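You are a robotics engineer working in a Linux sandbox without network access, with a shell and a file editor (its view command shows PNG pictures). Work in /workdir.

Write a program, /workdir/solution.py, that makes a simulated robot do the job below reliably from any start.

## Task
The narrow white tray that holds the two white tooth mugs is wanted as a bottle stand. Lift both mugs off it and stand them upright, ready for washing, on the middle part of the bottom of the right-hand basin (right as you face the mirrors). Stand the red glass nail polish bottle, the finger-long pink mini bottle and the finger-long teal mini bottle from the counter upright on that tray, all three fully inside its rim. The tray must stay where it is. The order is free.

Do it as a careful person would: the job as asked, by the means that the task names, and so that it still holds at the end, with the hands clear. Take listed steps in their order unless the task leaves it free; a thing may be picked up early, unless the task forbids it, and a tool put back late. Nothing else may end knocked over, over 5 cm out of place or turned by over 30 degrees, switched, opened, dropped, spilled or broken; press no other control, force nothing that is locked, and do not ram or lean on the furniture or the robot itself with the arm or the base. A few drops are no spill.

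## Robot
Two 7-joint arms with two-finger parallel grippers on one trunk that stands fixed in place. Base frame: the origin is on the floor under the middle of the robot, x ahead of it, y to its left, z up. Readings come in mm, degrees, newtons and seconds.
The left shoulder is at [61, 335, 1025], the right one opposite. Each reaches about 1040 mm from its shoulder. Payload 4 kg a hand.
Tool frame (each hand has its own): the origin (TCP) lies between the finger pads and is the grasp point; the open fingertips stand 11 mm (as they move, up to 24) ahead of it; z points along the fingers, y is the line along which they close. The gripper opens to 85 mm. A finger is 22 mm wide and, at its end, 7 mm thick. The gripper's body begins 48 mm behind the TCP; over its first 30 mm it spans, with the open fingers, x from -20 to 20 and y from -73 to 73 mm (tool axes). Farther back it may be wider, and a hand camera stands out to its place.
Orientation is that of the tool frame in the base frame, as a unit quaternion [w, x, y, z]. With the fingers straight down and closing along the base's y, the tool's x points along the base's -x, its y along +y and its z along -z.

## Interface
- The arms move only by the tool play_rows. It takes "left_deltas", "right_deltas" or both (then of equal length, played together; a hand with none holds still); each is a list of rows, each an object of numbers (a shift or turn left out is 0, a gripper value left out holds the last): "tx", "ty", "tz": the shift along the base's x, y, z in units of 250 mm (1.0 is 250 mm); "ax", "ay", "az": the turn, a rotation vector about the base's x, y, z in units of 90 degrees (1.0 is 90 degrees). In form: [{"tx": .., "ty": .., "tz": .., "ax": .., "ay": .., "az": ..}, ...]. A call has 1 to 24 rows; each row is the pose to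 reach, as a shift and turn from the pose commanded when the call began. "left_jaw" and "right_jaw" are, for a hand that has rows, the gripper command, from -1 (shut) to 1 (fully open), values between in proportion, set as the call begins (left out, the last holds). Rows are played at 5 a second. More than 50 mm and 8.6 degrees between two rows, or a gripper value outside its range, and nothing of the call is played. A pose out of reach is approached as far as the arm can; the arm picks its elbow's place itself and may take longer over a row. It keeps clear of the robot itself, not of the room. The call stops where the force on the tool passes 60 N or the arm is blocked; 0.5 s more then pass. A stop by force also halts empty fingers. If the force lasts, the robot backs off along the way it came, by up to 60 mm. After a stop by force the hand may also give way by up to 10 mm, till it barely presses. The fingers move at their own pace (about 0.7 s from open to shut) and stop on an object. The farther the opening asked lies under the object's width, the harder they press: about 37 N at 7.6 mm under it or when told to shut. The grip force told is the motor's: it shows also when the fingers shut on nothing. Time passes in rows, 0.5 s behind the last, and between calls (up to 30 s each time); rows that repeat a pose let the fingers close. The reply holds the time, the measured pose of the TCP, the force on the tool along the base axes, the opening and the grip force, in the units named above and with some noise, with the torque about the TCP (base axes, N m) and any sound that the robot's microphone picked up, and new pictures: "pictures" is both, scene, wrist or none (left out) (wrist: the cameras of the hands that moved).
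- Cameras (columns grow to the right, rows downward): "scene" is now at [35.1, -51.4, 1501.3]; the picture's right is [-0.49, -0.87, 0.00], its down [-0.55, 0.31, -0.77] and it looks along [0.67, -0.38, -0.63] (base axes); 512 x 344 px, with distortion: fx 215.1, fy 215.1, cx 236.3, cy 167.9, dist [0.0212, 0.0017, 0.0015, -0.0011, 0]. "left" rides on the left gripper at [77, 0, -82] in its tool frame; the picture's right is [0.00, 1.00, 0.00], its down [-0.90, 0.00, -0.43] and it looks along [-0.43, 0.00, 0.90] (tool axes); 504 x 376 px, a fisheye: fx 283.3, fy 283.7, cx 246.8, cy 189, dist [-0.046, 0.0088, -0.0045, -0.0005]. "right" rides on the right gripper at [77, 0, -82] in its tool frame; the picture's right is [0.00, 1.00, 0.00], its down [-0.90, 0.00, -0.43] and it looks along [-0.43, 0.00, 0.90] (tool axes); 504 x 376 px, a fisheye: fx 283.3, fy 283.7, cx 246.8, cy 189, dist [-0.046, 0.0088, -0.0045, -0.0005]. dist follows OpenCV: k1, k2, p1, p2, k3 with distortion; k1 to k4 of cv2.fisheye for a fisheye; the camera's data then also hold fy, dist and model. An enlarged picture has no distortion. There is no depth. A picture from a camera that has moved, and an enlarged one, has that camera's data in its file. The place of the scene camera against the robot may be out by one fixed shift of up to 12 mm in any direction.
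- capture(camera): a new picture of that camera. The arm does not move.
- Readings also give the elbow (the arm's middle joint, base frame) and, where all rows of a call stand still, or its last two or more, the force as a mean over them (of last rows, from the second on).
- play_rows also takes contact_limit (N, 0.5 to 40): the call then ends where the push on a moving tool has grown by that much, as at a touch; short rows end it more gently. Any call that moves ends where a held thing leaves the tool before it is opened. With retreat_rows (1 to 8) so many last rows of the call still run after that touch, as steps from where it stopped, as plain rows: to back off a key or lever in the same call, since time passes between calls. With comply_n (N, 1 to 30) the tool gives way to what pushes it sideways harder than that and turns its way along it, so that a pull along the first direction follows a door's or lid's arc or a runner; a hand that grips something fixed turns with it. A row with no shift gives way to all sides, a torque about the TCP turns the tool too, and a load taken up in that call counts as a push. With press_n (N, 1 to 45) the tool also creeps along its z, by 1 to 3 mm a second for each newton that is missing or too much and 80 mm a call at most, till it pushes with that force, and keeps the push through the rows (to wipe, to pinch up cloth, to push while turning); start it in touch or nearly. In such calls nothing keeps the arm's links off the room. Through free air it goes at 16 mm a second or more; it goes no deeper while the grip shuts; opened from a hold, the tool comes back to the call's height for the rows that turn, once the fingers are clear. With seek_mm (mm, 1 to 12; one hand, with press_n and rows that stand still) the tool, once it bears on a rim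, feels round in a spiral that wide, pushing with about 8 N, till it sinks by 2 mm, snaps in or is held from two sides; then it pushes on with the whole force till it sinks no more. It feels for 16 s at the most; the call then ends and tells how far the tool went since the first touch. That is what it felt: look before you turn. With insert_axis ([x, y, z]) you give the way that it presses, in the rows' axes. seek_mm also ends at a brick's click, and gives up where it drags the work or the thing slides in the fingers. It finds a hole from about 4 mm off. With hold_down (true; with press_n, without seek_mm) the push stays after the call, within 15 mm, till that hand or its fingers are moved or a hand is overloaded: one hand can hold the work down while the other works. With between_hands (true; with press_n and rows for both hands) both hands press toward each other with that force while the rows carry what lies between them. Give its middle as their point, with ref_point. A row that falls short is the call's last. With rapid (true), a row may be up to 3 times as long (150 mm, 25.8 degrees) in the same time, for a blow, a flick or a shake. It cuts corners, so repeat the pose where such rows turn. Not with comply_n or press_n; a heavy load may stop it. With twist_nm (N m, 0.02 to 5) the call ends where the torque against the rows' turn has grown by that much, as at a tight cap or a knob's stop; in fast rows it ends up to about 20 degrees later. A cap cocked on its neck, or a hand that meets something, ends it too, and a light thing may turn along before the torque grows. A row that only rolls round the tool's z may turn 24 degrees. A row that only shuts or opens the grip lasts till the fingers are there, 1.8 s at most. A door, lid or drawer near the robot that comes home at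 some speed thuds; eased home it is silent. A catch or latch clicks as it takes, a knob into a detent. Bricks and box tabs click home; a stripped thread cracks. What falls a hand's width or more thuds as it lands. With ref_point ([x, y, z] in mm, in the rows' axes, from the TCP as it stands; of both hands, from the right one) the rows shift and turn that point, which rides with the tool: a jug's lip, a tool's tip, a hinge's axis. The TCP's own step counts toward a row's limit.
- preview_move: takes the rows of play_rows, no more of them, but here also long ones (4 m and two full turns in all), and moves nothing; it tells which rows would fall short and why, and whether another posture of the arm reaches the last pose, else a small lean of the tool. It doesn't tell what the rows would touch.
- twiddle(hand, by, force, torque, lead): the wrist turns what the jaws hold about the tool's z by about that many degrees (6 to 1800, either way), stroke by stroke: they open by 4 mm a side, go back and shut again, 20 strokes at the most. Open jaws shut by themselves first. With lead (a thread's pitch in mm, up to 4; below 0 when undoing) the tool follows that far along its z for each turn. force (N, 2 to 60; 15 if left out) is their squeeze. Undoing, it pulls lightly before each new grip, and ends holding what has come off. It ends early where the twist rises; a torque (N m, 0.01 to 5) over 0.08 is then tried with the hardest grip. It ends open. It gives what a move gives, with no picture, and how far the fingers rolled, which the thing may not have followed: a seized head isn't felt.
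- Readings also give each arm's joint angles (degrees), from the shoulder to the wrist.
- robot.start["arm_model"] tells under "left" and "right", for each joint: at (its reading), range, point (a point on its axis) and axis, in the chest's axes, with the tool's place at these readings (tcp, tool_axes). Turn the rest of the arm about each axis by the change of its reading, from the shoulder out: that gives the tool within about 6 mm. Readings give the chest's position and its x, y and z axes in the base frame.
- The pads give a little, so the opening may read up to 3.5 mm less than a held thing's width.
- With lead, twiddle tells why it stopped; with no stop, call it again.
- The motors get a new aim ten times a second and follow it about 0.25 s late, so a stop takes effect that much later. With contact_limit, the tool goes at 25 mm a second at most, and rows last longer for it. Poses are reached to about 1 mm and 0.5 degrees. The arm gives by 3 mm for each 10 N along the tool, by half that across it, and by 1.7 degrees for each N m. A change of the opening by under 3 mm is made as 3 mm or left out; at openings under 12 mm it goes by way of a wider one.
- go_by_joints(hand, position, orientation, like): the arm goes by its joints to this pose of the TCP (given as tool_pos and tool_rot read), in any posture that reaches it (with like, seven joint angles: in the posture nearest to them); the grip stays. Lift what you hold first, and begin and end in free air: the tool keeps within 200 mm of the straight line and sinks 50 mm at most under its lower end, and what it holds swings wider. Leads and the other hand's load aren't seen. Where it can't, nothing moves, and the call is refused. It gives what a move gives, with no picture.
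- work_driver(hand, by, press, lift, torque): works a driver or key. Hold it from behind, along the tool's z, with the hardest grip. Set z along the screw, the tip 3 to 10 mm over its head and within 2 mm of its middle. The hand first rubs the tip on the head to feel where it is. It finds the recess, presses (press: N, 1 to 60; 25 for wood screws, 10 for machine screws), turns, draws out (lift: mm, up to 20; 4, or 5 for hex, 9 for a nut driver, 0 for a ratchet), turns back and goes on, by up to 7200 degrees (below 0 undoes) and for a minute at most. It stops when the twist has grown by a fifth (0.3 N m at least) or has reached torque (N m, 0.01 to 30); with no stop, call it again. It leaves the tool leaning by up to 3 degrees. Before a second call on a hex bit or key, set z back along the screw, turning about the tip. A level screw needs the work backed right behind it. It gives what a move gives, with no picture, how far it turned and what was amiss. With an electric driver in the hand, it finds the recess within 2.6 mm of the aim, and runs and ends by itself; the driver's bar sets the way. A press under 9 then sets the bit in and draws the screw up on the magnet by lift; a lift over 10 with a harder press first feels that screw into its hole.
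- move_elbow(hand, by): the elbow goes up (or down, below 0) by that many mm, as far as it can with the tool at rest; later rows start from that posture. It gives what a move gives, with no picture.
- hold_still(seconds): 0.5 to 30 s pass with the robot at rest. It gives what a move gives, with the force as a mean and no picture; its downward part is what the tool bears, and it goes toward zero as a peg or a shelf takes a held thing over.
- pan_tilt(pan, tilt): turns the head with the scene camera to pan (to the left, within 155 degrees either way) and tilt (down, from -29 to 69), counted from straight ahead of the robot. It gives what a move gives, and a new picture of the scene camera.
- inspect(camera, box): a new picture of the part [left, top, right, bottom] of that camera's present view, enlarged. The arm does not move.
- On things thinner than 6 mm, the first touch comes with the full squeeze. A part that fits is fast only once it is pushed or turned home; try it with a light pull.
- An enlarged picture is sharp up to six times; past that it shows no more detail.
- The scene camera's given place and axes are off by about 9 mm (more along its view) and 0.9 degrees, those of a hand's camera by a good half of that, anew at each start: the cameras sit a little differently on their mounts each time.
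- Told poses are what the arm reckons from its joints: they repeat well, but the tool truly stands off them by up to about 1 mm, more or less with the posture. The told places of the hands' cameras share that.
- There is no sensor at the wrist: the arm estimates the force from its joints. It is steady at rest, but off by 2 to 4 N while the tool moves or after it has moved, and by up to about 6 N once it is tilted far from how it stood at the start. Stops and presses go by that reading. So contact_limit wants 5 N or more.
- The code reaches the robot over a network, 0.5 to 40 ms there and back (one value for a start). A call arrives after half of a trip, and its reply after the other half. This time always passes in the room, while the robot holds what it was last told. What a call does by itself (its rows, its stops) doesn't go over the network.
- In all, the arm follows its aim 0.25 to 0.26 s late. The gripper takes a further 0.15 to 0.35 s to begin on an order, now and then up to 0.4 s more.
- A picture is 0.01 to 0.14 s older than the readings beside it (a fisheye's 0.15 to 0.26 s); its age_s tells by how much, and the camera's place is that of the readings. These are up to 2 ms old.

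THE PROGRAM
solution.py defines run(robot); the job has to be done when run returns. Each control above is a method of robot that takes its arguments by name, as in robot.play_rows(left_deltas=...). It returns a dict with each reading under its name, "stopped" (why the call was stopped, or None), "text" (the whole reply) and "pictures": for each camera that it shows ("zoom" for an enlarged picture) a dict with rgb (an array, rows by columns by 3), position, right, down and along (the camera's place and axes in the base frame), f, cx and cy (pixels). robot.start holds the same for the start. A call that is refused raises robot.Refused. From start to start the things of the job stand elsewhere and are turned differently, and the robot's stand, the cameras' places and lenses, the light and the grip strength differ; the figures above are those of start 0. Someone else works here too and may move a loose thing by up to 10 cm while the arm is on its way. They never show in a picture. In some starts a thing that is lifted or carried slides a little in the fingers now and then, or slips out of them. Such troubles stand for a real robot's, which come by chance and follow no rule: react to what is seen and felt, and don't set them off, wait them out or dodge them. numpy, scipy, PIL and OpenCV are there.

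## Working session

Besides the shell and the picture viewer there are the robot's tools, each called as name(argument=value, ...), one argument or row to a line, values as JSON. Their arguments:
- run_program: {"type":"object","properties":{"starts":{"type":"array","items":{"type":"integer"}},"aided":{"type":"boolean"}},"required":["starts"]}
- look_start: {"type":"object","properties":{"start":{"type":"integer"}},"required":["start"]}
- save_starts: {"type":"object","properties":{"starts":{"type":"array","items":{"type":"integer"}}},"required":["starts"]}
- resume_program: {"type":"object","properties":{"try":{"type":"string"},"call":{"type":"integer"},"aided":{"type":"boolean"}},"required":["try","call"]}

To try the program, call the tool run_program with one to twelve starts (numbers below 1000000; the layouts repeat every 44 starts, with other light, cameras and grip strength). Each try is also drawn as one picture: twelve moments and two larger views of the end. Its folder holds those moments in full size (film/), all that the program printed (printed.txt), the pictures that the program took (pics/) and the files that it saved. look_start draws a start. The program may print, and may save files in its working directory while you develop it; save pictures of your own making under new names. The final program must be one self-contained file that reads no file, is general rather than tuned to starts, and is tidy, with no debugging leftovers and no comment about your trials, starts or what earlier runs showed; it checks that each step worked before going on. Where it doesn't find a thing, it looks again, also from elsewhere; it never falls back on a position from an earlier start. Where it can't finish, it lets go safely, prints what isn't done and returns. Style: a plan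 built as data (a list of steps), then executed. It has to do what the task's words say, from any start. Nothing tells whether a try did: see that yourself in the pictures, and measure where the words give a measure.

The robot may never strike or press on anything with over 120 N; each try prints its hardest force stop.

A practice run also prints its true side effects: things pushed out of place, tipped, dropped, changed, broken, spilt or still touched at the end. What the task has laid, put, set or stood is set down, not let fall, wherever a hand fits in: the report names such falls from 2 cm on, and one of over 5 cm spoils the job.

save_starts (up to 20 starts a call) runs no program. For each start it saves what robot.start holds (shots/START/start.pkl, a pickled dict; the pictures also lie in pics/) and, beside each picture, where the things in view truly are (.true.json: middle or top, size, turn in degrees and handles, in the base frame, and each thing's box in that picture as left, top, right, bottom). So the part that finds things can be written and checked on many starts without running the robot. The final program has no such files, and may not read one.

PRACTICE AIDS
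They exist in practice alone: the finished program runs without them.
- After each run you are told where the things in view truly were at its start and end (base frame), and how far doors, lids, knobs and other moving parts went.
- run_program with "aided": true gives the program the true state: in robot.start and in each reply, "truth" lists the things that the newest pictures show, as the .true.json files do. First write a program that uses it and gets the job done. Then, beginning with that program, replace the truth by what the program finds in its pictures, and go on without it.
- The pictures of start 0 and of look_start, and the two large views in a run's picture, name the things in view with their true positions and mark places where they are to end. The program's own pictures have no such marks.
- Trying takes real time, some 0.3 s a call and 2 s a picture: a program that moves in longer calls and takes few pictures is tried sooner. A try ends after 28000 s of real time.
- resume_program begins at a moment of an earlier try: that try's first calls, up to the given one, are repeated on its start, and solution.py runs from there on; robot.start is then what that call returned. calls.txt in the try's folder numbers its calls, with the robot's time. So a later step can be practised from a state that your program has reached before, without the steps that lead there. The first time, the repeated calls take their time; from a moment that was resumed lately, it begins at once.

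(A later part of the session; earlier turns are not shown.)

```bash
cd /workdir && cat src/a_head.py src/b_model.py src/c_view.py
```

```text
"""Move two tooth mugs from their tray into the basin and stand three small bottles on the tray.

Lengths are in mm and angles in degrees. Once the right-hand basin has been found, all work is done
in its frame: the origin lies on the floor under the middle of its bottom, u points to the wall,
v to the left and z up.
"""
import copy
import functools
import heapq
import itertools
from dataclasses import dataclass, field, replace

import cv2
import numpy as np
from scipy.ndimage import map_coordinates
from scipy.spatial import cKDTree
from scipy.spatial.transform import Rotation

UP = np.array([0.0, 0.0, 1.0])


# ---------------------------------------------------------------- geometry

def unit(vectors):
    vectors = np.asarray(vectors, float)
    return vectors / np.maximum(np.linalg.norm(vectors, axis=-1, keepdims=True), 1e-9)


def about_z(degrees):
    a = np.radians(np.asarray(degrees, float))
    c, s, o = np.cos(a), np.sin(a), np.zeros_like(a)
    return np.stack([c, -s, o, s, c, o, o, o, o + 1], -1).reshape(a.shape + (3, 3))


def about_y(degrees):
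    a = np.radians(np.asarray(degrees, float))
    c, s, o = np.cos(a), np.sin(a), np.zeros_like(a)
    return np.stack([c, o, s, o, o + 1, o, -s, o, c], -1).reshape(a.shape + (3, 3))


def from_vector(degrees):
    return Rotation.from_rotvec(degrees, degrees=True).as_matrix()


def to_vector(matrix):
    return Rotation.from_matrix(matrix).as_rotvec(degrees=True)


def wrap(degrees, period=360.0):
    return (degrees + period / 2) % period - period / 2


def ramp(values, zero, one):
    return np.clip((values - zero) / (one - zero), 0, 1).astype(np.float32)


def grid(*axes):
    return np.stack(np.meshgrid(*axes, indexing="ij"), -1).reshape(-1, len(axes)).astype(float)


@dataclass
class Pose:
    """A place and an orientation; the columns of turn are the frame's axes."""
    place: np.ndarray
    turn: np.ndarray

    def __matmul__(self, other):
        return Pose(self.place + self.turn @ other.place, self.turn @ other.turn)

    def inverse(self):
        return Pose(-self.turn.T @ self.place, self.turn.T)

    def apply(self, points):
        return np.asarray(points, float) @ self.turn.T + self.place

    def shifted(self, by):
        return Pose(self.place + by, self.turn)

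    def toward(self, other, part):
        swing = to_vector(other.turn @ self.turn.T)
        return Pose(self.place + (other.place - self.place) * part, from_vector(swing * part) @ self.turn)

    def gap(self, other):
        """Distance and angle to another pose."""
        return np.linalg.norm(other.place - self.place), np.linalg.norm(to_vector(other.turn @ self.turn.T))


def flat_pose(u, v, yaw=0.0, z=0.0):
    return Pose(np.array([u, v, z], float), about_z(yaw))


def tool_turn(heading, tilt, roll=0.0):
    """Fingers leaning by tilt from straight down toward heading; with no roll the camera is underneath."""
    return about_z(heading) @ about_y(-tilt) @ np.diag([-1.0, 1.0, -1.0]) @ about_z(roll)


# ---------------------------------------------------------------- the furniture, in the basin's frame

COUNTER_Z, BOTTOM_Z, LEDGE_Z, TRAY_FLOOR_Z, TRAY_RIM_Z = 813.0, 827.0, 925.0, 929.0, 937.0
COUNTER_FRONT_U, WALL_U = -97.0, 288.0
BASIN_FRONT_U, BASIN_BACK_U, BASIN_HALF_V, LEDGE_FRONT_U = -112.0, 278.0, 290.0, 135.0
OTHER_BASIN_V = 690.0
PLUG, PLUG_RADIUS = np.array([38.0, 0.0, 828.0]), 31.0
TAP = np.array([195.0, -5.0, LEDGE_Z])
MIRROR_U, MIRROR_RADIUS, MIRROR_ROUND_Z, MIRROR_VS = 175.0, 216.0, 1416.0, (-65.0, 525.0)
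TRAY_HALF_LENGTH, TRAY_HALF_WIDTH, TRAY_CORNER, TRAY_WALL = 75.0, 39.0, 30.0, 3.0


# ---------------------------------------------------------------- the things

@dataclass(frozen=True)
class Shape:
    """A thing that is round about its axis; heights count from its foot."""
    height: float
    solids: tuple          # (low, high, radius): cylinders that enclose it
    flanks: tuple          # (low, high, radius there, radius there): straight sides
    rings: tuple           # (height, radius, the way it faces, weight): circular edges
    sections: tuple        # (height, radius): discs within it that hide what lies beyond
    bands: tuple           # (colour, low, high, radius, upward slope, weight), the telling colour first
    colour_weight: float
    grip_height: float
    grip_width: float
    play: float            # how much wider than that the fingers stand when they come or go
    bore: float = -np.inf  # the radius of its hollow

    @property
    def radius(self):
        return self.solids[0][2]

    @property
    def lying_height(self):
        return min(self.radius, 28.3) if self.flanks[0][0] < 20 else 14.0


def mini_bottle(colour, label):
    return Shape(92.0, ((0, 74, 15.3), (74, 92, 12.0)), ((3, 63, 15.0, 15.0), (78, 91, 12.0, 11.7)),
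                 ((1, 14.6, "down", 1), (17, 15.2, "out", 1), (56, 15.2, "out", 1), (76, 12.0, "out", 0.6),
                  (91.7, 11.3, "up", 1.5)),
                 ((1, 14.5), (64, 14.5), (91, 11.3)),
                 ((colour, 3, 14, 15, 0, 2), (colour, 58, 64, 15, 0, 1), (colour, 66, 69, 13.5, 0.15, 1),
                  (label, 22, 52, 15, 0, 1), ("pale", 79, 89, 12, 0, 1)),
                 1.0, 55.0, 30.0, 15.0)


MUG = Shape(75.0, ((0, 75, 30.0),), ((12, 73, 26.9, 29.7),),
            ((74.3, 29.7, "up", 1), (74.6, 27.2, "up", 1), (1, 25.8, "down", 0.4), (5, 24.2, "inside", 0.7)),
            ((1, 25.5), (74.5, 29.5)),
            (("pale", 25, 65, 28, 0, 1),), 0.3, 52.0, 58.0, 18.0, 27.0)
POLISH = Shape(70.0, ((0, 36, 18.0), (36, 70, 7.5)), ((41, 68, 7.3, 6.1),),
               ((69.3, 5.6, "up", 1), (36.5, 7.4, "out", 1)),
               ((69, 5.6),),
               (("red", 8, 24, 14, 0, 0.8), ("red", 30, 34, 11, 1, 1.2), ("dark", 42, 66, 6.5, 0, 1.5)),
               1.0, 65.0, 14.0, 18.0)
SHAPES = {
    "first mug": MUG,
    "second mug": MUG,
    "nail polish": POLISH,
    "pink mini bottle": mini_bottle("pink", "pale"),
    "teal mini bottle": mini_bottle("teal", "dark"),
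}
MUGS = [name for name, shape in SHAPES.items() if shape is MUG]
BOTTLES = [name for name in SHAPES if name not in MUGS]


# ---------------------------------------------------------------- pictures

class View:
    """A picture with its camera's pose (axes: right, down, along) in some frame."""

    def __init__(self, picture, pose, faintest=0.004):
        self.picture, self.pose, self.faintest = picture, pose, faintest
        self.rgb = np.asarray(picture["rgb"], np.float32)
        self.focal = np.array([picture["f"], picture.get("fy", picture["f"])], np.float32)
        self.centre = np.array([picture["cx"], picture["cy"]], np.float32)
        self.size = np.array(self.rgb.shape[1::-1])
        self.free = np.full(self.rgb.shape[:2], 1e4, np.float32)      # how far each pixel sees before something known
        self.colours, self.spread_edges = {}, {}

    @staticmethod
    def told_pose(picture):
        left, _, right = np.linalg.svd(np.array([picture[k] for k in ("right", "down", "along")], float).T)
        return Pose(np.array(picture["position"], float), left @ right)

    def lens(self, local):
        """Pixels of points given in the camera's own axes."""
        x, y, z = local[..., 0], local[..., 1], local[..., 2]
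        k = [float(c) for c in self.picture.get("dist", ())]
        if self.picture.get("model") == "fisheye":
            radius = np.hypot(x, y) + 1e-6
            angle = np.minimum(np.arctan2(radius, z), 1.3)
            square = angle * angle
            scale = angle * (1 + square * (k[0] + square * (k[1] + square * (k[2] + square * k[3])))) / radius
            a, b = x * scale, y * scale
        else:
            z = np.maximum(z, 1e-2)
            a, b = np.clip(x / z, -4, 4), np.clip(y / z, -4, 4)
            if k:
                square = np.minimum(a * a + b * b, 3.0)
                scale = 1 + square * (k[0] + square * (k[1] + square * k[4]))
                a, b = (a * scale + 2 * k[2] * a * b + k[3] * (square + 2 * a * a),
                        b * scale + k[2] * (square + 2 * b * b) + 2 * k[3] * a * b)
        return np.stack([a, b], -1) * self.focal + self.centre

    def local(self, points):
        return (np.asarray(points, np.float32) - self.pose.place.astype(np.float32)) @ self.pose.turn.astype(np.float32)

    def project(self, points):
        return self.lens(self.local(points))

    def pixels_per_mm(self, point):
        return self.focal[0] / np.linalg.norm(point - self.pose.place)

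    @staticmethod
    def sample(image, pixels, order=cv2.INTER_LINEAR):
        flat = pixels.reshape(-1, 2).astype(np.float32)
        count = len(flat)
        flat = np.concatenate([flat, np.zeros((-count % 1024, 2), np.float32)]).reshape(-1, 1024, 2)
        values = cv2.remap(image, flat, None, order)
        return values.reshape((-1,) + image.shape[2:])[:count].reshape(pixels.shape[:-1] + image.shape[2:])

    def hide(self, points, depth=None):
        """Note that the hull of these points covers what lies behind it."""
        local = self.local(points)
        local = local[local[:, 2] > 10]
        if len(local):
            cover = np.full_like(self.free, 1e4)
            hull = cv2.convexHull(np.round(self.lens(local)).astype(np.int32))
            cv2.fillConvexPoly(cover, hull, float(local[:, 2].mean() if depth is None else depth))
            self.free = np.minimum(self.free, cv2.erode(cover, np.ones((3, 3))))

    def sees(self, pixels, local):
        return ramp(self.sample(self.free, pixels, order=cv2.INTER_NEAREST) - local[..., 2], -2, 2)

    def thin_edges(self):
        """The picture's edges as double-angle direction vectors; a clear edge has length 1."""
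        smooth = cv2.GaussianBlur(np.sqrt(self.rgb + 4), (0, 0), 1.0)
        gx, gy = (cv2.Sobel(smooth, cv2.CV_32F, *order, scale=1 / 8) for order in ((1, 0), (0, 1)))
        xx, yy, xy = (gx * gx).mean(2), (gy * gy).mean(2), (gx * gy).mean(2)
        direction = np.dstack([xx - yy, 2 * xy])
        strength = np.sqrt(np.linalg.norm(direction, axis=2))
        angle = np.arctan2(direction[..., 1], direction[..., 0]) / 2
        step = np.dstack([np.cos(angle), np.sin(angle)])
        here = grid(np.arange(self.size[1]), np.arange(self.size[0]))[:, ::-1].reshape(step.shape)
        ridge = (strength >= self.sample(strength, here + step)) & (strength > self.sample(strength, here - step))
        noise = 3 * np.percentile(strength, 30) + self.faintest
        weight = ridge * strength ** 2 / (strength ** 2 + noise ** 2)
        return (unit(direction) * weight[..., None]).astype(np.float32)

    def edges(self, blur):
        """The same, spread over so many pixels."""
        blur = round(max(float(blur), 0.8), 1)
        if blur not in self.spread_edges:
            self.spread_edges[blur] = cv2.GaussianBlur(self.thin_edges, (0, 0), blur) * (2.3 * blur)
        return self.spread_edges[blur]

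    def match(self, points, tangents, shown, blur, local=False, foreshorten=False):
        """How well each outline (one per row of points) lies on the picture's edges, from 0 to about 1."""
        if not local:
            points, tangents = self.local(points), np.float32(tangents) @ np.float32(self.pose.turn)
        pixels = self.lens(points)
        along = self.lens(points + tangents) - pixels
        dx, dy = along[..., 0], along[..., 1]
        square = dx * dx + dy * dy + 1e-9
        found = self.sample(self.edges(blur), pixels)
        agree = (found[..., 0] * (dy * dy - dx * dx) - found[..., 1] * 2 * dx * dy) / square
        if foreshorten:
            shown = shown * np.minimum(1.3 * np.sqrt(square) * points[..., 2] / self.focal[0], 1)
        shown = np.broadcast_to(shown, agree.shape)
        seen = shown * self.sees(pixels, points)
        return (np.clip(agree, -0.3, 1.25) * seen).sum(-1) / (0.75 * seen.sum(-1) + 0.2 * shown.sum(-1) + 0.03 * agree.shape[-1])


def in_chunks(score, guesses, *args):
    return np.concatenate([score(guesses[i:i + 1500], *args) for i in range(0, len(guesses), 1500)])


def peaks(guesses, scores, apart, count):
    """The best guesses that lie at least apart (a value per column) from each other."""
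    scores, best = scores.copy(), []
    while len(best) < count and np.isfinite(scores.max()):
        best.append(guesses[scores.argmax()])
        scores[(np.abs(guesses - best[-1]) < apart).all(1)] = -np.inf
    return best


def polish_guess(score, guess, spread, blurs, samples=160):
    """Climb to the nearest peak of score(guesses, blur) while the edges get sharper."""
    random = np.random.default_rng(0)
    guess, cover = np.array(guess, float), np.diag(np.square(np.asarray(spread, float)))
    for blur in np.repeat(blurs, 3):
        tries = random.multivariate_normal(guess, cover, samples, method="eigh")
        tries[0] = guess
        elite = tries[np.argsort(-score(tries, blur))[:samples // 10]]
        cover = 0.2 * cover + (elite - guess).T @ (elite - guess) / len(elite)
        guess = elite.mean(0)
    return guess, float(score(guess[None], blurs[-1])[0])


# ---------------------------------------------------------------- outlines

def line(start, end, count):
    points = np.linspace(start, end, count)
    return points, np.tile(unit(points[-1] - points[0]), (count, 1))


def rounded_box(half_u, half_v, radius, z, step):
    """Points and tangents round a level rectangle with round corners."""
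    pieces = []
    for quarter in range(4):
        a, b = (half_u, half_v) if quarter % 2 == 0 else (half_v, half_u)
        angles = np.radians(np.arange(0.5, count := max(2, round(1.57 * radius / step))) * 90 / count)
        ring = np.stack([np.cos(angles), np.sin(angles), 0 * angles], 1)
        arc = (ring * radius + [a - radius, b - radius, z], np.cross(UP, ring))
        side = line([a, radius - b, z], [a, b - radius, z], max(2, round(2 * (b - radius) / step)))
        pieces += [(p @ about_z(90 * quarter).T, t @ about_z(90 * quarter).T) for p, t in (side, arc)]
    return joined(pieces)


def joined(pieces):
    return tuple(np.concatenate(part) for part in zip(*pieces))


def laid_out(points, guesses, shift=True):
    """Model points under each guess of (u, v, yaw)."""
    turned = points @ np.swapaxes(about_z(guesses[:, 2]), 1, 2)
    return turned + guesses[:, None, :3] * [1, 1, 0] if shift else turned


def finger_outline(width):
    """The edges of both open pads that the hand's own camera sees against the background."""
    pieces = []
    for side in (-1, 1):
        inner, outer = side * width / 2, side * (width / 2 + 6.6)
        pieces += [line([-11, inner, -24], [-11, inner, 6], 16),
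                   line([-7, inner, 11.4], [7, inner, 11.4], 12),
                   line([10.25, inner + side, 9.7], [10.25, outer - side, 9.7], 10),
                   line([11, outer, 0], [11, outer, 7], 6)]
    return joined(pieces)


def camera_error(view, width):
    """How a hand camera truly sits, against its told pose, from where its fingers show (view: tool frame)."""
    points, tangents = finger_outline(width)
    points, tangents = view.local(points), tangents @ view.pose.turn
    behind = points + np.cross(tangents, unit(points)) * 1.5
    ahead = 2 * points - behind
    usual = np.array([4.0, 4.0, 8.0, 1.0])
    grey = cv2.GaussianBlur(view.rgb.mean(2), (0, 0), 1.0)

    def score(errors, blur):
        turns = about_z(errors[:, 3])
        moved = [(p - errors[:, None, :3]) @ turns for p in (points, behind, ahead)]
        one, other = (view.sample(grey, view.lens(p)) for p in moved[1:])
        contrast = np.minimum(np.abs(one - other) / (one + other + 1), 0.4).mean(1)
        return (view.match(moved[0], tangents @ turns, 1.0, blur, local=True) + contrast
                - 0.002 * np.square(errors / usual).sum(1))

    steps = np.arange(-12, 12.1, 1.0)
    guesses = grid(steps, steps, np.arange(-21, 21.1, 1.5), [0])
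    guess = guesses[in_chunks(score, guesses, 2.0).argmax()]
    error = polish_guess(score, guess, [1, 1, 1.5, 0.6], (2.0, 1.4, 1.0, 1.0), 300)[0]
    return Pose(error[:3], about_z(error[3]))
```

```bash
cd /workdir && cat src/d_find.py src/e_space.py
```

```text
# ---------------------------------------------------------------- finding the basin

def circle(centre, radius, count, first=(1, 0, 0), second=(0, 1, 0), span=(0, 360)):
    angles = np.radians(np.linspace(*span, count, endpoint=False) + (span[1] - span[0]) / count / 2)[:, None]
    return (centre + radius * (np.cos(angles) * first + np.sin(angles) * second),
            np.cos(angles) * second - np.sin(angles) * first)


def basin_outline(step, v=0.0):
    points, tangents = rounded_box((BASIN_BACK_U - BASIN_FRONT_U) / 2, BASIN_HALF_V, 40.0, LEDGE_Z - 3, step)
    return points + [(BASIN_BACK_U + BASIN_FRONT_U) / 2, v, 0], tangents


def vanity_outline(step):
    pieces = [line(*([COUNTER_FRONT_U, v, COUNTER_Z - 50] for v in (-800, 800)), round(800 / step))]
    for basin_v, mirror_v, apart in zip((0.0, OTHER_BASIN_V), MIRROR_VS, (step, 2 * step)):
        pieces += [basin_outline(apart, basin_v), circle(PLUG + [0, basin_v, 0], PLUG_RADIUS, round(400 / apart)),
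                   circle(np.array([MIRROR_U, mirror_v, MIRROR_ROUND_Z]), MIRROR_RADIUS - 3, round(1000 / apart),
                          (0, 1, 0), (0, 0, 1), (170, 370))]
    return joined(pieces)


def find_vanity(view):
    """The right-hand basin's frame in a wide picture (view: base frame), and how well it fits."""
    grey = cv2.GaussianBlur(view.rgb.mean(2), (0, 0), 1.5)
    dark = ramp(grey / np.median(grey), 0.7, 0.5)
    towel = np.c_[np.full(9, 200.0), grid([225, 260, 295], [1100, 1170, 1240])]

    def scorer(step):
        points, tangents = vanity_outline(step)

        def score(guesses, blur):
            placed, along = laid_out(points, guesses), laid_out(tangents, guesses, shift=False)
            cue = 0.12 * view.sample(dark, view.project(laid_out(towel, guesses))).mean(1)
            if guesses.shape[1] == 3:
                return view.match(placed, along, 1.0, blur) + cue
            placed = placed + guesses[:, None, 3:4] * UP
            turns = view.pose.turn @ from_vector(np.c_[guesses[:, 4:], np.zeros(len(guesses))])
            return (view.match((placed - view.pose.place) @ turns, along @ turns, 1.0, blur, local=True) + cue
                    - 0.003 * np.square(guesses[:, 3:] / [12, 0.6, 0.6]).sum(1))
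        return score

    guesses = grid(np.arange(0, 1000, 18), np.arange(-900, 901, 18), np.arange(-44, 45, 4))
    distance = np.hypot(guesses[:, 0], guesses[:, 1])
    guesses = guesses[(distance > 480) & (distance < 950)]
    guesses[:, 2] += np.degrees(np.arctan2(guesses[:, 1], guesses[:, 0]))
    fine = scorer(20)
    fits = [polish_guess(fine, np.r_[guess, 0, 0, 0], [10, 10, 2, 8, 0.4, 0.4], (3.0, 2.0, 1.4, 1.0))
            for guess in peaks(guesses, in_chunks(scorer(50), guesses, 3.5), [50, 50, 10], 8)]
    guess, quality = max(fits, key=lambda fit: fit[1])
    return flat_pose(*guess[:3]), quality


def refit_basin(view):
    """A correction of the basin's frame from a close picture (view: the frame believed so far), and how well it fits.

    It goes by the dark plug and by the rim, except for its rounded front, which shows no clear edge.
    """
    rim, gap = basin_outline(10), circle(PLUG, PLUG_RADIUS, 24, span=(100, 260))
    rim = [part[rim[0][:, 0] > BASIN_FRONT_U + 20] for part in rim]
    on_plug = np.concatenate([circle(PLUG, radius, count)[0] for radius, count in ((8, 6), (17, 12), (25, 18))])
    round_plug = circle(PLUG, PLUG_RADIUS + 13, 36)[0]
    light = np.log(cv2.GaussianBlur(view.rgb.mean(2), (0, 0), 1.5) + 8)

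    def score(guesses, blur):
        inner, outer = (view.sample(light, view.project(laid_out(points, guesses))) for points in (on_plug, round_plug))
        usual = np.median(outer, 1, keepdims=True)
        darkness = np.clip(usual - inner, 0, 0.35).mean(1) - np.abs(outer - usual).mean(1)
        return darkness + sum(view.match(laid_out(points, guesses), laid_out(tangents, guesses, shift=False), 1.0, blur)
                              for points, tangents in (rim, gap)) / 2

    steps = np.arange(-90, 91, 5)
    guesses = grid(steps, steps, np.arange(-6, 6.1, 1.2))
    start = guesses[in_chunks(score, guesses, 3.0).argmax()]
    guess, quality = polish_guess(score, start, [3, 3, 0.7], (3.0, 2.0, 1.5))
    return flat_pose(*guess), quality


# ---------------------------------------------------------------- finding the things

def colour_maps(view):
    """For each colour name, how much each pixel looks like it, with the white furniture as the reference."""
    if not view.colours:
        rgb = cv2.GaussianBlur(view.rgb, (0, 0), 1.0)
        some = rgb[::3, ::3].reshape(-1, 3)
        light = some.mean(1)
        white = np.median(some[(light >= np.percentile(light, 65)) & (light <= np.percentile(light, 95))], 0)
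        logs = np.log((rgb + 8) / (white + 8))
        red, blue, level = logs[..., 0] - logs[..., 1], logs[..., 2] - logs[..., 1], logs.mean(2)
        grey = ramp(np.hypot(red, blue), 0.24, 0.14)
        view.colours = {
            "teal": ramp(red, -0.14, -0.28) * ramp(np.abs(blue - 0.04) + 0.25 * red, 0.1, 0.02),
            "pink": ramp(red, 0.1, 0.2) * ramp(blue - 0.1 * red, -0.01, 0.03) * ramp(level + 0.5 * red, -0.8, -0.55)
                    * ramp(red, 0.95, 0.75),
            "red": ramp(red, 0.22, 0.38) * ramp(level, -0.35, -0.55) * ramp(blue - 0.15 * red, 0.08, 0.02),
            "dark": ramp(level, -0.6, -0.9),
            "towel": ramp(level - blue, -0.42, -0.58) * ramp(np.abs(red - 0.1), 0.24, 0.16) * ramp(blue, -0.02, 0.06),
            "pale": ramp(level, -0.85, -0.55) * grey,
        }
    return view.colours


class Facing:
    """A round thing at many guesses, each with axes toward the eye, to the side and along the thing."""

    def __init__(self, view, shape, feet, axes):
        self.view, self.shape, self.feet = view, shape, np.float32(feet)[:, None]
        to_eye = view.pose.place - feet
        self.eye_height = np.float32((to_eye * axes).sum(1, keepdims=True))
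        front = to_eye - axes * self.eye_height + 1e-4
        self.distance = np.float32(np.linalg.norm(front, axis=1, keepdims=True))
        self.axes = np.float32(np.stack([unit(front), np.cross(axes, unit(front)), axes], 1))

    def stack(self, *parts):
        return np.stack(np.broadcast_arrays(*parts, self.distance)[:3], -1).astype(np.float32)

    def off_axis(self, points, height):
        """How far from the axis the eye's ray to each point passes this height; endless if it ends before."""
        part = (self.eye_height - height) / (self.eye_height - points[..., 2] + 1e-4)
        off = np.hypot(self.distance + part * (points[..., 0] - self.distance), part * points[..., 1])
        return np.where((part > 0) & (part < 1) & (np.abs(points[..., 2] - height) > 3), off, np.inf)

    def uncovered(self, points):
        return np.all([self.off_axis(points, height) > radius for height, radius in self.shape.sections], 0)

    def outline(self):
        """Points and tangents of its edges, and how much each of them counts."""
        points, tangents, shown = [], [], []
        for low, high, low_radius, high_radius in self.shape.flanks:
            count = round((high - low) / 3.5)
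            heights, radii = np.linspace(low, high, count), np.linspace(low_radius, high_radius, count)
            flare = (high_radius - low_radius) / (high - low)
            front = np.clip((low_radius + flare * (self.eye_height - low)) / self.distance, -0.95, 0.95)
            for side in (np.sqrt(1 - front ** 2), -np.sqrt(1 - front ** 2)):
                points.append(self.stack(radii * front, radii * side, heights))
                tangents.append(self.stack(flare * front, flare * side, np.ones(count)))
                shown.append(self.uncovered(points[-1]))
        for height, radius, facing, weight in self.shape.rings:
            angles = np.linspace(-np.pi, np.pi, max(12, round(1.3 * radius)), endpoint=False)
            points.append(self.stack(radius * np.cos(angles), radius * np.sin(angles), height))
            tangents.append(self.stack(-np.sin(angles), np.cos(angles), 0))
            if facing == "inside":
                shown.append(weight * (self.off_axis(points[-1], self.shape.height) < self.shape.bore - 1))
            else:
                whole = {"up": self.eye_height > height, "down": self.eye_height < height, "out": False}[facing]
                near_half = np.cos(angles) > radius / self.distance + 0.1
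                shown.append(weight * ((near_half | whole) & self.uncovered(points[-1])))
        return self.feet + np.concatenate(points, 1) @ self.axes, np.concatenate(tangents, 1) @ self.axes, np.concatenate(shown, 1)

    def share_seen(self):
        points, _, shown = self.outline()
        local = self.view.local(points)
        return (shown * self.view.sees(self.view.lens(local), local)).sum(1) / shown.sum(1)

    def edge_match(self, blur):
        return self.view.match(*self.outline(), blur, foreshorten=True)

    def colour_match(self, trust):
        """How well its colour bands show, with none of the telling colour beside them.

        Bands that can't be seen along its axis count as much as trust.
        """
        view, maps, telling = self.view, colour_maps(self.view), self.shape.bands[0][0]
        sums = np.zeros((2, 2, len(self.feet))) + np.array([0.2 * trust, 0.2])[:, None]
        for colour, low, high, radius, slope, weight in self.shape.bands:
            heights, across = grid(np.linspace(low, high, 3), [-0.6, 0, 0.6]).T
            points = self.stack(radius * np.sqrt(1 - across ** 2), radius * across, heights)
            local = view.local(self.feet + points @ self.axes)
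            pixels = view.lens(local)
            facing = (self.distance - radius + slope * self.eye_height) / (np.abs(self.eye_height) + 1)
            exposed = self.uncovered(points) * ramp(facing, 0.12, 0.36)
            seen = view.sees(pixels, local) * exposed
            value = view.sample(maps[colour], pixels)
            if colour == telling != "pale":
                beside = self.stack(0, (self.shape.radius + 6) * np.sign(across + 0.1), heights)
                spilt = view.sample(maps[colour], view.project(self.feet + beside @ self.axes))
                value = value - 0.8 * spilt * self.uncovered(beside)
            sums[:1 + (colour == telling)] += weight * np.mean([value * seen, 0.7 * seen + 0.3 * exposed], 2)
        of_all, of_telling = sums[:, 0] / sums[:, 1]
        return np.minimum(of_all, 2 * of_telling)


def fit_thing(view, shape, placing, guesses, spread, trust):
    """The best pose of a thing, its edge match and its colour match; placing maps guesses to feet and axes."""
    def score(some, blur):
        facing = Facing(view, shape, *placing(some))
        return facing.edge_match(blur) + (1 - trust) * shape.colour_weight * facing.colour_match(trust)

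    spread = np.asarray(spread, float)
    colours = in_chunks(lambda some: Facing(view, shape, *placing(some)).colour_match(trust), guesses)
    guesses = guesses[colours >= min(0.3, np.sort(colours)[-min(500, len(colours))])]
    scale = view.pixels_per_mm(placing(guesses)[0].mean(0))
    wide = float(np.clip(0.7 * spread[0] * scale, 1.5, 5.0))
    starts = peaks(guesses, in_chunks(score, guesses, wide), 4 * spread, 1 + len(spread))
    fits = [polish_guess(score, start, spread, (wide, (wide + 1.2) / 2, 1.2), 100) for start in starts]
    feet, axes = placing(max(fits, key=lambda fit: fit[1])[0][None])
    facing = Facing(view, shape, feet, axes)
    return axis_pose(feet[0], axes[0]), float(facing.edge_match(1.2)[0]), float(facing.colour_match(trust)[0])


def axis_pose(foot, axis):
    """The frame of a round thing: z along its axis and, unless it stands upright, y level."""
    level = np.cross(UP, axis)
    level = unit(level) if np.linalg.norm(level) > 0.02 else unit(np.cross(axis, [1.0, 0, 0]))
    return Pose(np.array(foot, float), np.stack([np.cross(level, axis), level, axis], 1))


def hide_thing(view, shape, pose, depth=None):
    for low, high, radius in shape.solids:
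        view.hide(pose.apply(np.concatenate([circle(UP * height, radius + 1, 24)[0] for height in (low, high)])), depth)


def tray_outline():
    length, width, corner = TRAY_HALF_LENGTH, TRAY_HALF_WIDTH, TRAY_CORNER
    rings = [rounded_box(length - inset, width - inset, corner - inset, z, 6.0)
             for inset, z in ((0.3, TRAY_RIM_Z - 0.5), (TRAY_WALL, TRAY_RIM_Z - 0.3), (2.5, LEDGE_Z))]
    return (*joined(rings), np.concatenate([np.full(len(ring[0]), i == 2) for i, ring in enumerate(rings)]))


def fit_tray(view, guesses):
    """The tray's pose (x along its length) among guesses of (u, v, yaw), and how well it fits."""
    points, tangents, underside = tray_outline()

    def score(some, blur):
        placed, along = laid_out(points, some), laid_out(tangents, some, shift=False)
        facing = (np.cross(along, UP) * (view.pose.place - placed)).sum(2) > 0
        return view.match(placed, along, facing | ~underside, blur)

    wide = float(np.clip(2.2 * view.pixels_per_mm(np.r_[guesses[:, :2].mean(0), TRAY_RIM_Z]), 1.5, 5.0))
    fits = [polish_guess(score, start, [3, 3, 4], (wide, (wide + 1.2) / 2, 1.2), 120)
            for start in peaks(guesses, in_chunks(score, guesses, wide), [10, 10, 15], 5)]
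    guess, quality = max(fits, key=lambda fit: fit[1])
    return flat_pose(*guess, z=TRAY_FLOOR_Z), quality


# ---------------------------------------------------------------- room to move in

FURNITURE_BOXES = (
    ((COUNTER_FRONT_U, -1200, 0), (400, 1200, COUNTER_Z)),
    ((WALL_U, -1200, 0), (400, 1200, 2500)),
    ((-1500, -1300, 0), (400, -1100, 2500)),
    ((-1500, 1020, 0), (400, 1200, 2500)),
    ((BASIN_FRONT_U, OTHER_BASIN_V - BASIN_HALF_V, 0), (400, 1200, LEDGE_Z)),
    ((100, OTHER_BASIN_V - 160, 0), (400, 1200, 1100)),
    ((-105, BASIN_HALF_V, 0), (400, 1200, 860)),           # a rag between the basins
    ((COUNTER_FRONT_U, -1200, 0), (400, -635, 905)),       # a hair dryer and other clutter
    ((170, -1200, 0), (400, -680, 1100)),
)
FURNITURE_RODS = (
    ((170, -5, 1006), (105, -5, 1002), 12),                # the tap's spout and lever
    ((105, -5, 1002), (80, -5, 980), 12),
    ((175, -5, 1052), (132, -5, 1048), 12),
    ((200, -100, 935), (235, -335, 935), 14),              # a squeegee on the ledge
    ((220, -215, 940), (283, -225, 1105), 16),
    ((248, -596, 825), (248, -660, 825), 25),              # the dryer's plug
)
HOLLOW_PROFILES = (                                        # outward direction, then (distance, z) from foot to rim
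    ((-1, 0), ((0, BOTTOM_Z), (72, BOTTOM_Z), (92, 860), (100, LEDGE_Z))),
    ((1, 0), ((100, BOTTOM_Z), (122, 860), (LEDGE_FRONT_U, LEDGE_Z))),
    *(((0, side), ((160, BOTTOM_Z), (211, 857), (278, LEDGE_Z))) for side in (-1, 1)),
)
TOWEL_HOOK = np.array([270.0, 268.0, 1490.0])
TOWEL_HEM = np.array([[280, 160, 1113], [225, 173, 997], [193, 198, 1019], [167, 243, 1055], [192, 298, 1055],
                      [278, 311, 985], [281, 370, 1105]], float)
TOWEL_WAIST = np.array([[278, 198, 1240], [225, 193, 1240], [195, 211, 1240], [167, 236, 1240], [155, 301, 1240],
                        [241, 325, 1240], [282, 342, 1240]], float)


def to_box(points, low, high):
    outside = np.maximum(np.float32(low) - points, points - np.float32(high))
    return np.sqrt(np.square(np.maximum(outside, 0)).sum(-1)) + np.minimum(outside.max(-1), 0)


def to_rod(points, start, end, radius):
    offset, along = points - np.float32(start), np.float32(end) - np.float32(start)
    offset = offset - np.clip(offset @ along / (along @ along), 0, 1)[..., None] * along
    return np.sqrt(np.square(offset).sum(-1)) - radius


def to_cylinder(points, low, high, radius, bore=-np.inf):
    from_axis = np.hypot(points[..., 0], points[..., 1])
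    radial = np.maximum(from_axis - radius, bore - from_axis)
    axial = np.maximum(low - points[..., 2], points[..., 2] - high)
    return np.hypot(np.maximum(radial, 0), np.maximum(axial, 0)) + np.minimum(np.maximum(radial, axial), 0)


def hollow_walls():
    """The planes that bound the basin's hollow, as inward normals and offsets."""
    normals, offsets = [], []
    for outward, profile in HOLLOW_PROFILES:
        for (near, low), (far, high) in zip(profile, profile[1:]):
            normals.append(unit(np.r_[np.multiply(outward, low - high), far - near]))
            offsets.append(normals[-1] @ np.r_[np.multiply(outward, near), low])
    return np.float32(normals), np.float32(offsets)


def to_furniture(points):
    normals, offsets = hollow_walls()
    block = to_box(points, (BASIN_FRONT_U + 5, 5 - BASIN_HALF_V, 0), (BASIN_BACK_U, BASIN_HALF_V - 5, LEDGE_Z - 5)) - 5
    parts = [np.maximum(block, (points @ normals.T - offsets).min(-1)),
             to_cylinder(points - np.float32(PLUG), -20, 21, PLUG_RADIUS + 2),
             to_cylinder(points - np.float32(TAP), -10, 143, 25)]
    parts += [to_box(points, *box) for box in FURNITURE_BOXES] + [to_rod(points, *rod) for rod in FURNITURE_RODS]
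    for v in MIRROR_VS:
        beside = np.hypot(points[..., 1] - v, np.maximum(MIRROR_ROUND_Z - points[..., 2], 0)) - MIRROR_RADIUS
        parts.append(np.maximum(beside, MIRROR_U - points[..., 0]))
    return np.min(parts, 0)


@functools.cache
def towel_sheet():
    """Points all over the towel that hangs between the mirrors."""
    hem, waist = (np.concatenate([np.linspace(a, b, 16) for a, b in zip(ring, ring[1:])])
                  for ring in (TOWEL_HEM, TOWEL_WAIST))
    return np.concatenate([np.linspace(hem, waist, 24), np.linspace(waist, TOWEL_HOOK, 12)]).reshape(-1, 3)


class DistanceField:
    """A distance function, tabulated inside a box."""

    def __init__(self, exact, low, high, step):
        self.exact, self.low, self.step = exact, np.float32(low), step
        axes = [np.arange(a, b, step) for a, b in zip(low, high)]
        self.table = np.stack([exact(np.float32(grid([u], *axes[1:]))) for u in axes[0]]).reshape([len(a) for a in axes])

    def __call__(self, points):
        cells = (points - self.low) / self.step
        values = map_coordinates(self.table, np.moveaxis(cells, -1, 0), order=1, cval=np.nan)
        beyond = np.isnan(values)
        if beyond.any():
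            values[beyond] = self.exact(points[beyond])
        return values


@functools.cache
def furniture_field():
    return DistanceField(to_furniture, (-500, -800, 790), (310, 560, 1460), 7.0)


@functools.cache
def towel_field():
    sheet = cKDTree(towel_sheet())
    near = DistanceField(lambda points: np.minimum(sheet.query(points, distance_upper_bound=100)[0], 100),
                         (50, 60, 890), (310, 470, 1560), 7.0)
    near.exact = lambda points: 100.0
    return near


def finger_tip(width):
    """How far the fingertips stand ahead of the grasp point."""
    return np.sqrt(57.5 ** 2 - (width / 2 - 5.5) ** 2) - 33


def finger_balls(width):
    """Balls (x, y, z, radius; tool frame) that fill both fingers at this opening."""
    half, tip = width / 2, finger_tip(width)
    balls = [(x, half + 3.5, tip - back, 3.5) for x in (-7.5, 0, 7.5) for back in (3.5, 11, 19)]
    balls += [(x, half + 6.5, tip - back, 6.5) for x in (-4.5, 4.5) for back in (22, 32)]
    balls += [(x, half + 8, tip - 44.5, 7) for x in (-12, 0, 12)]
    balls += [(x, y, z, 9) for x in (-5, 5) for y, z in np.linspace((half + 25.7, tip - 51), (30 + 0.4 * width, -85), 3)]
    balls += [(x, half / 2 + 10, tip / 2 - 60, 7) for x in (-12, 12)]
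    return np.float32(balls + [(x, -y, z, radius) for x, y, z, radius in balls])


def finger_blocks(width):
    """The corners of blocks (tool frame) that cover what the hand's own camera sees of it."""
    half, tip = width / 2, finger_tip(width)
    blocks = [grid([-11, 11], [half, half + 7], [tip, tip - 38]),
              grid([-7, 7], [half + 6, half + 14], [tip - 10, tip - 50]),
              np.r_[grid([-20, 20], [half + 1, half + 15], [tip - 38, tip - 48]), grid([-20, 20], [5, 20], [-85])],
              np.r_[grid([-14, 14], [half + 8, half + 34], [tip - 44, tip - 54]), grid([-14, 14], [25, 40 + 0.4 * width], [-88])],
              grid([-20, 20], [0, 28], [-48, -85])]
    return blocks + [block * [1, -1, 1] for block in blocks]


BODY_BALLS = np.float32(
    [(x, y, -62, 14) for x in (-6, 6) for y in (-16, 16)]
    + [(0, y, -100, 34) for y in (-10, 10)] + [(0, 0, z, 42) for z in (-130, -160)]
    + [(0, 0, z, 48) for z in (-195, -230, -270, -309)]
    + [(-42, y, z, 14) for y in (-10, 10) for z in (-74, -95)]
    + [(x, y, z, 15) for x in (70, 86) for y in (-12, 12) for z in (-77, -92)] + [(50, 0, -105, 20)]
    + [(60, y, -165, 24) for y in (-25, 0, 25)])


def hand_balls(*widths):
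    return np.concatenate([finger_balls(width) for width in widths] + [BODY_BALLS])


def thing_balls(shape, pose):
    """Balls that line a thing's surface."""
    balls = []
    for low, high, radius in shape.solids:
        size = min(radius, 8.0)
        for height in np.linspace(low + size, high - size, max(2, round((high - low) / 18))):
            ring = circle(UP * height, radius - size, max(1, round((radius - size) / 2)))[0]
            balls.append(np.c_[pose.apply(ring), np.full(len(ring), size)])
    return np.float32(np.concatenate(balls))


def carried(balls, places, turns):
    """The balls' middles under each of many poses."""
    return balls[:, :3] @ np.swapaxes(np.float32(turns), -1, -2) + np.float32(places)[..., None, :]


def to_thing(points, shape, pose):
    local = (points - np.float32(pose.place)) @ np.float32(pose.turn)
    return np.min([to_cylinder(local, *solid, shape.bore) for solid in shape.solids], 0)


@dataclass
class Scene:
    """What is known of the loose things."""
    things: dict = field(default_factory=dict)
    tray: Pose = None
    failures: list = field(default_factory=list)           # tool poses at which something went wrong
    slack: float = 0.0                                     # how much farther off the furniture is taken to be

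    def moved(self, name, pose=None):
        """A copy with that thing at another pose, or taken away."""
        things = {other: place for other, place in self.things.items() if other != name}
        return replace(self, things=things if pose is None else {**things, name: pose})

    def gaps(self, points, radii):
        """For each hard thing, the least gap between it and each set of balls."""
        gaps = [furniture_field()(points) + self.slack]
        gaps += [to_thing(points, SHAPES[name], pose) for name, pose in self.things.items()]
        if self.tray is not None:
            local = (points - np.float32(self.tray.place)) @ np.float32(self.tray.turn)
            corner = np.array([TRAY_HALF_LENGTH, TRAY_HALF_WIDTH, TRAY_RIM_Z - TRAY_FLOOR_Z])
            gaps[0] = np.minimum(gaps[0], to_box(local, -corner, corner))
        return np.array([(gap - radii).min(-1) for gap in gaps])

    def risk(self, balls, places, turns):
        """What it costs to have these balls at each pose: little in free air, more in the towel, most near hard things."""
        points = carried(balls, places, turns)
        gaps, cloth = self.gaps(points, balls[:, 3]), (towel_field()(points) - balls[:, 3]).min(-1)
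        hard = np.where(gaps > 1.0, 14 * np.exp(-np.maximum(gaps, 0) / 6), np.inf)
        return hard.sum(0) + np.square(np.maximum(15 - cloth, 0) / 14)
```

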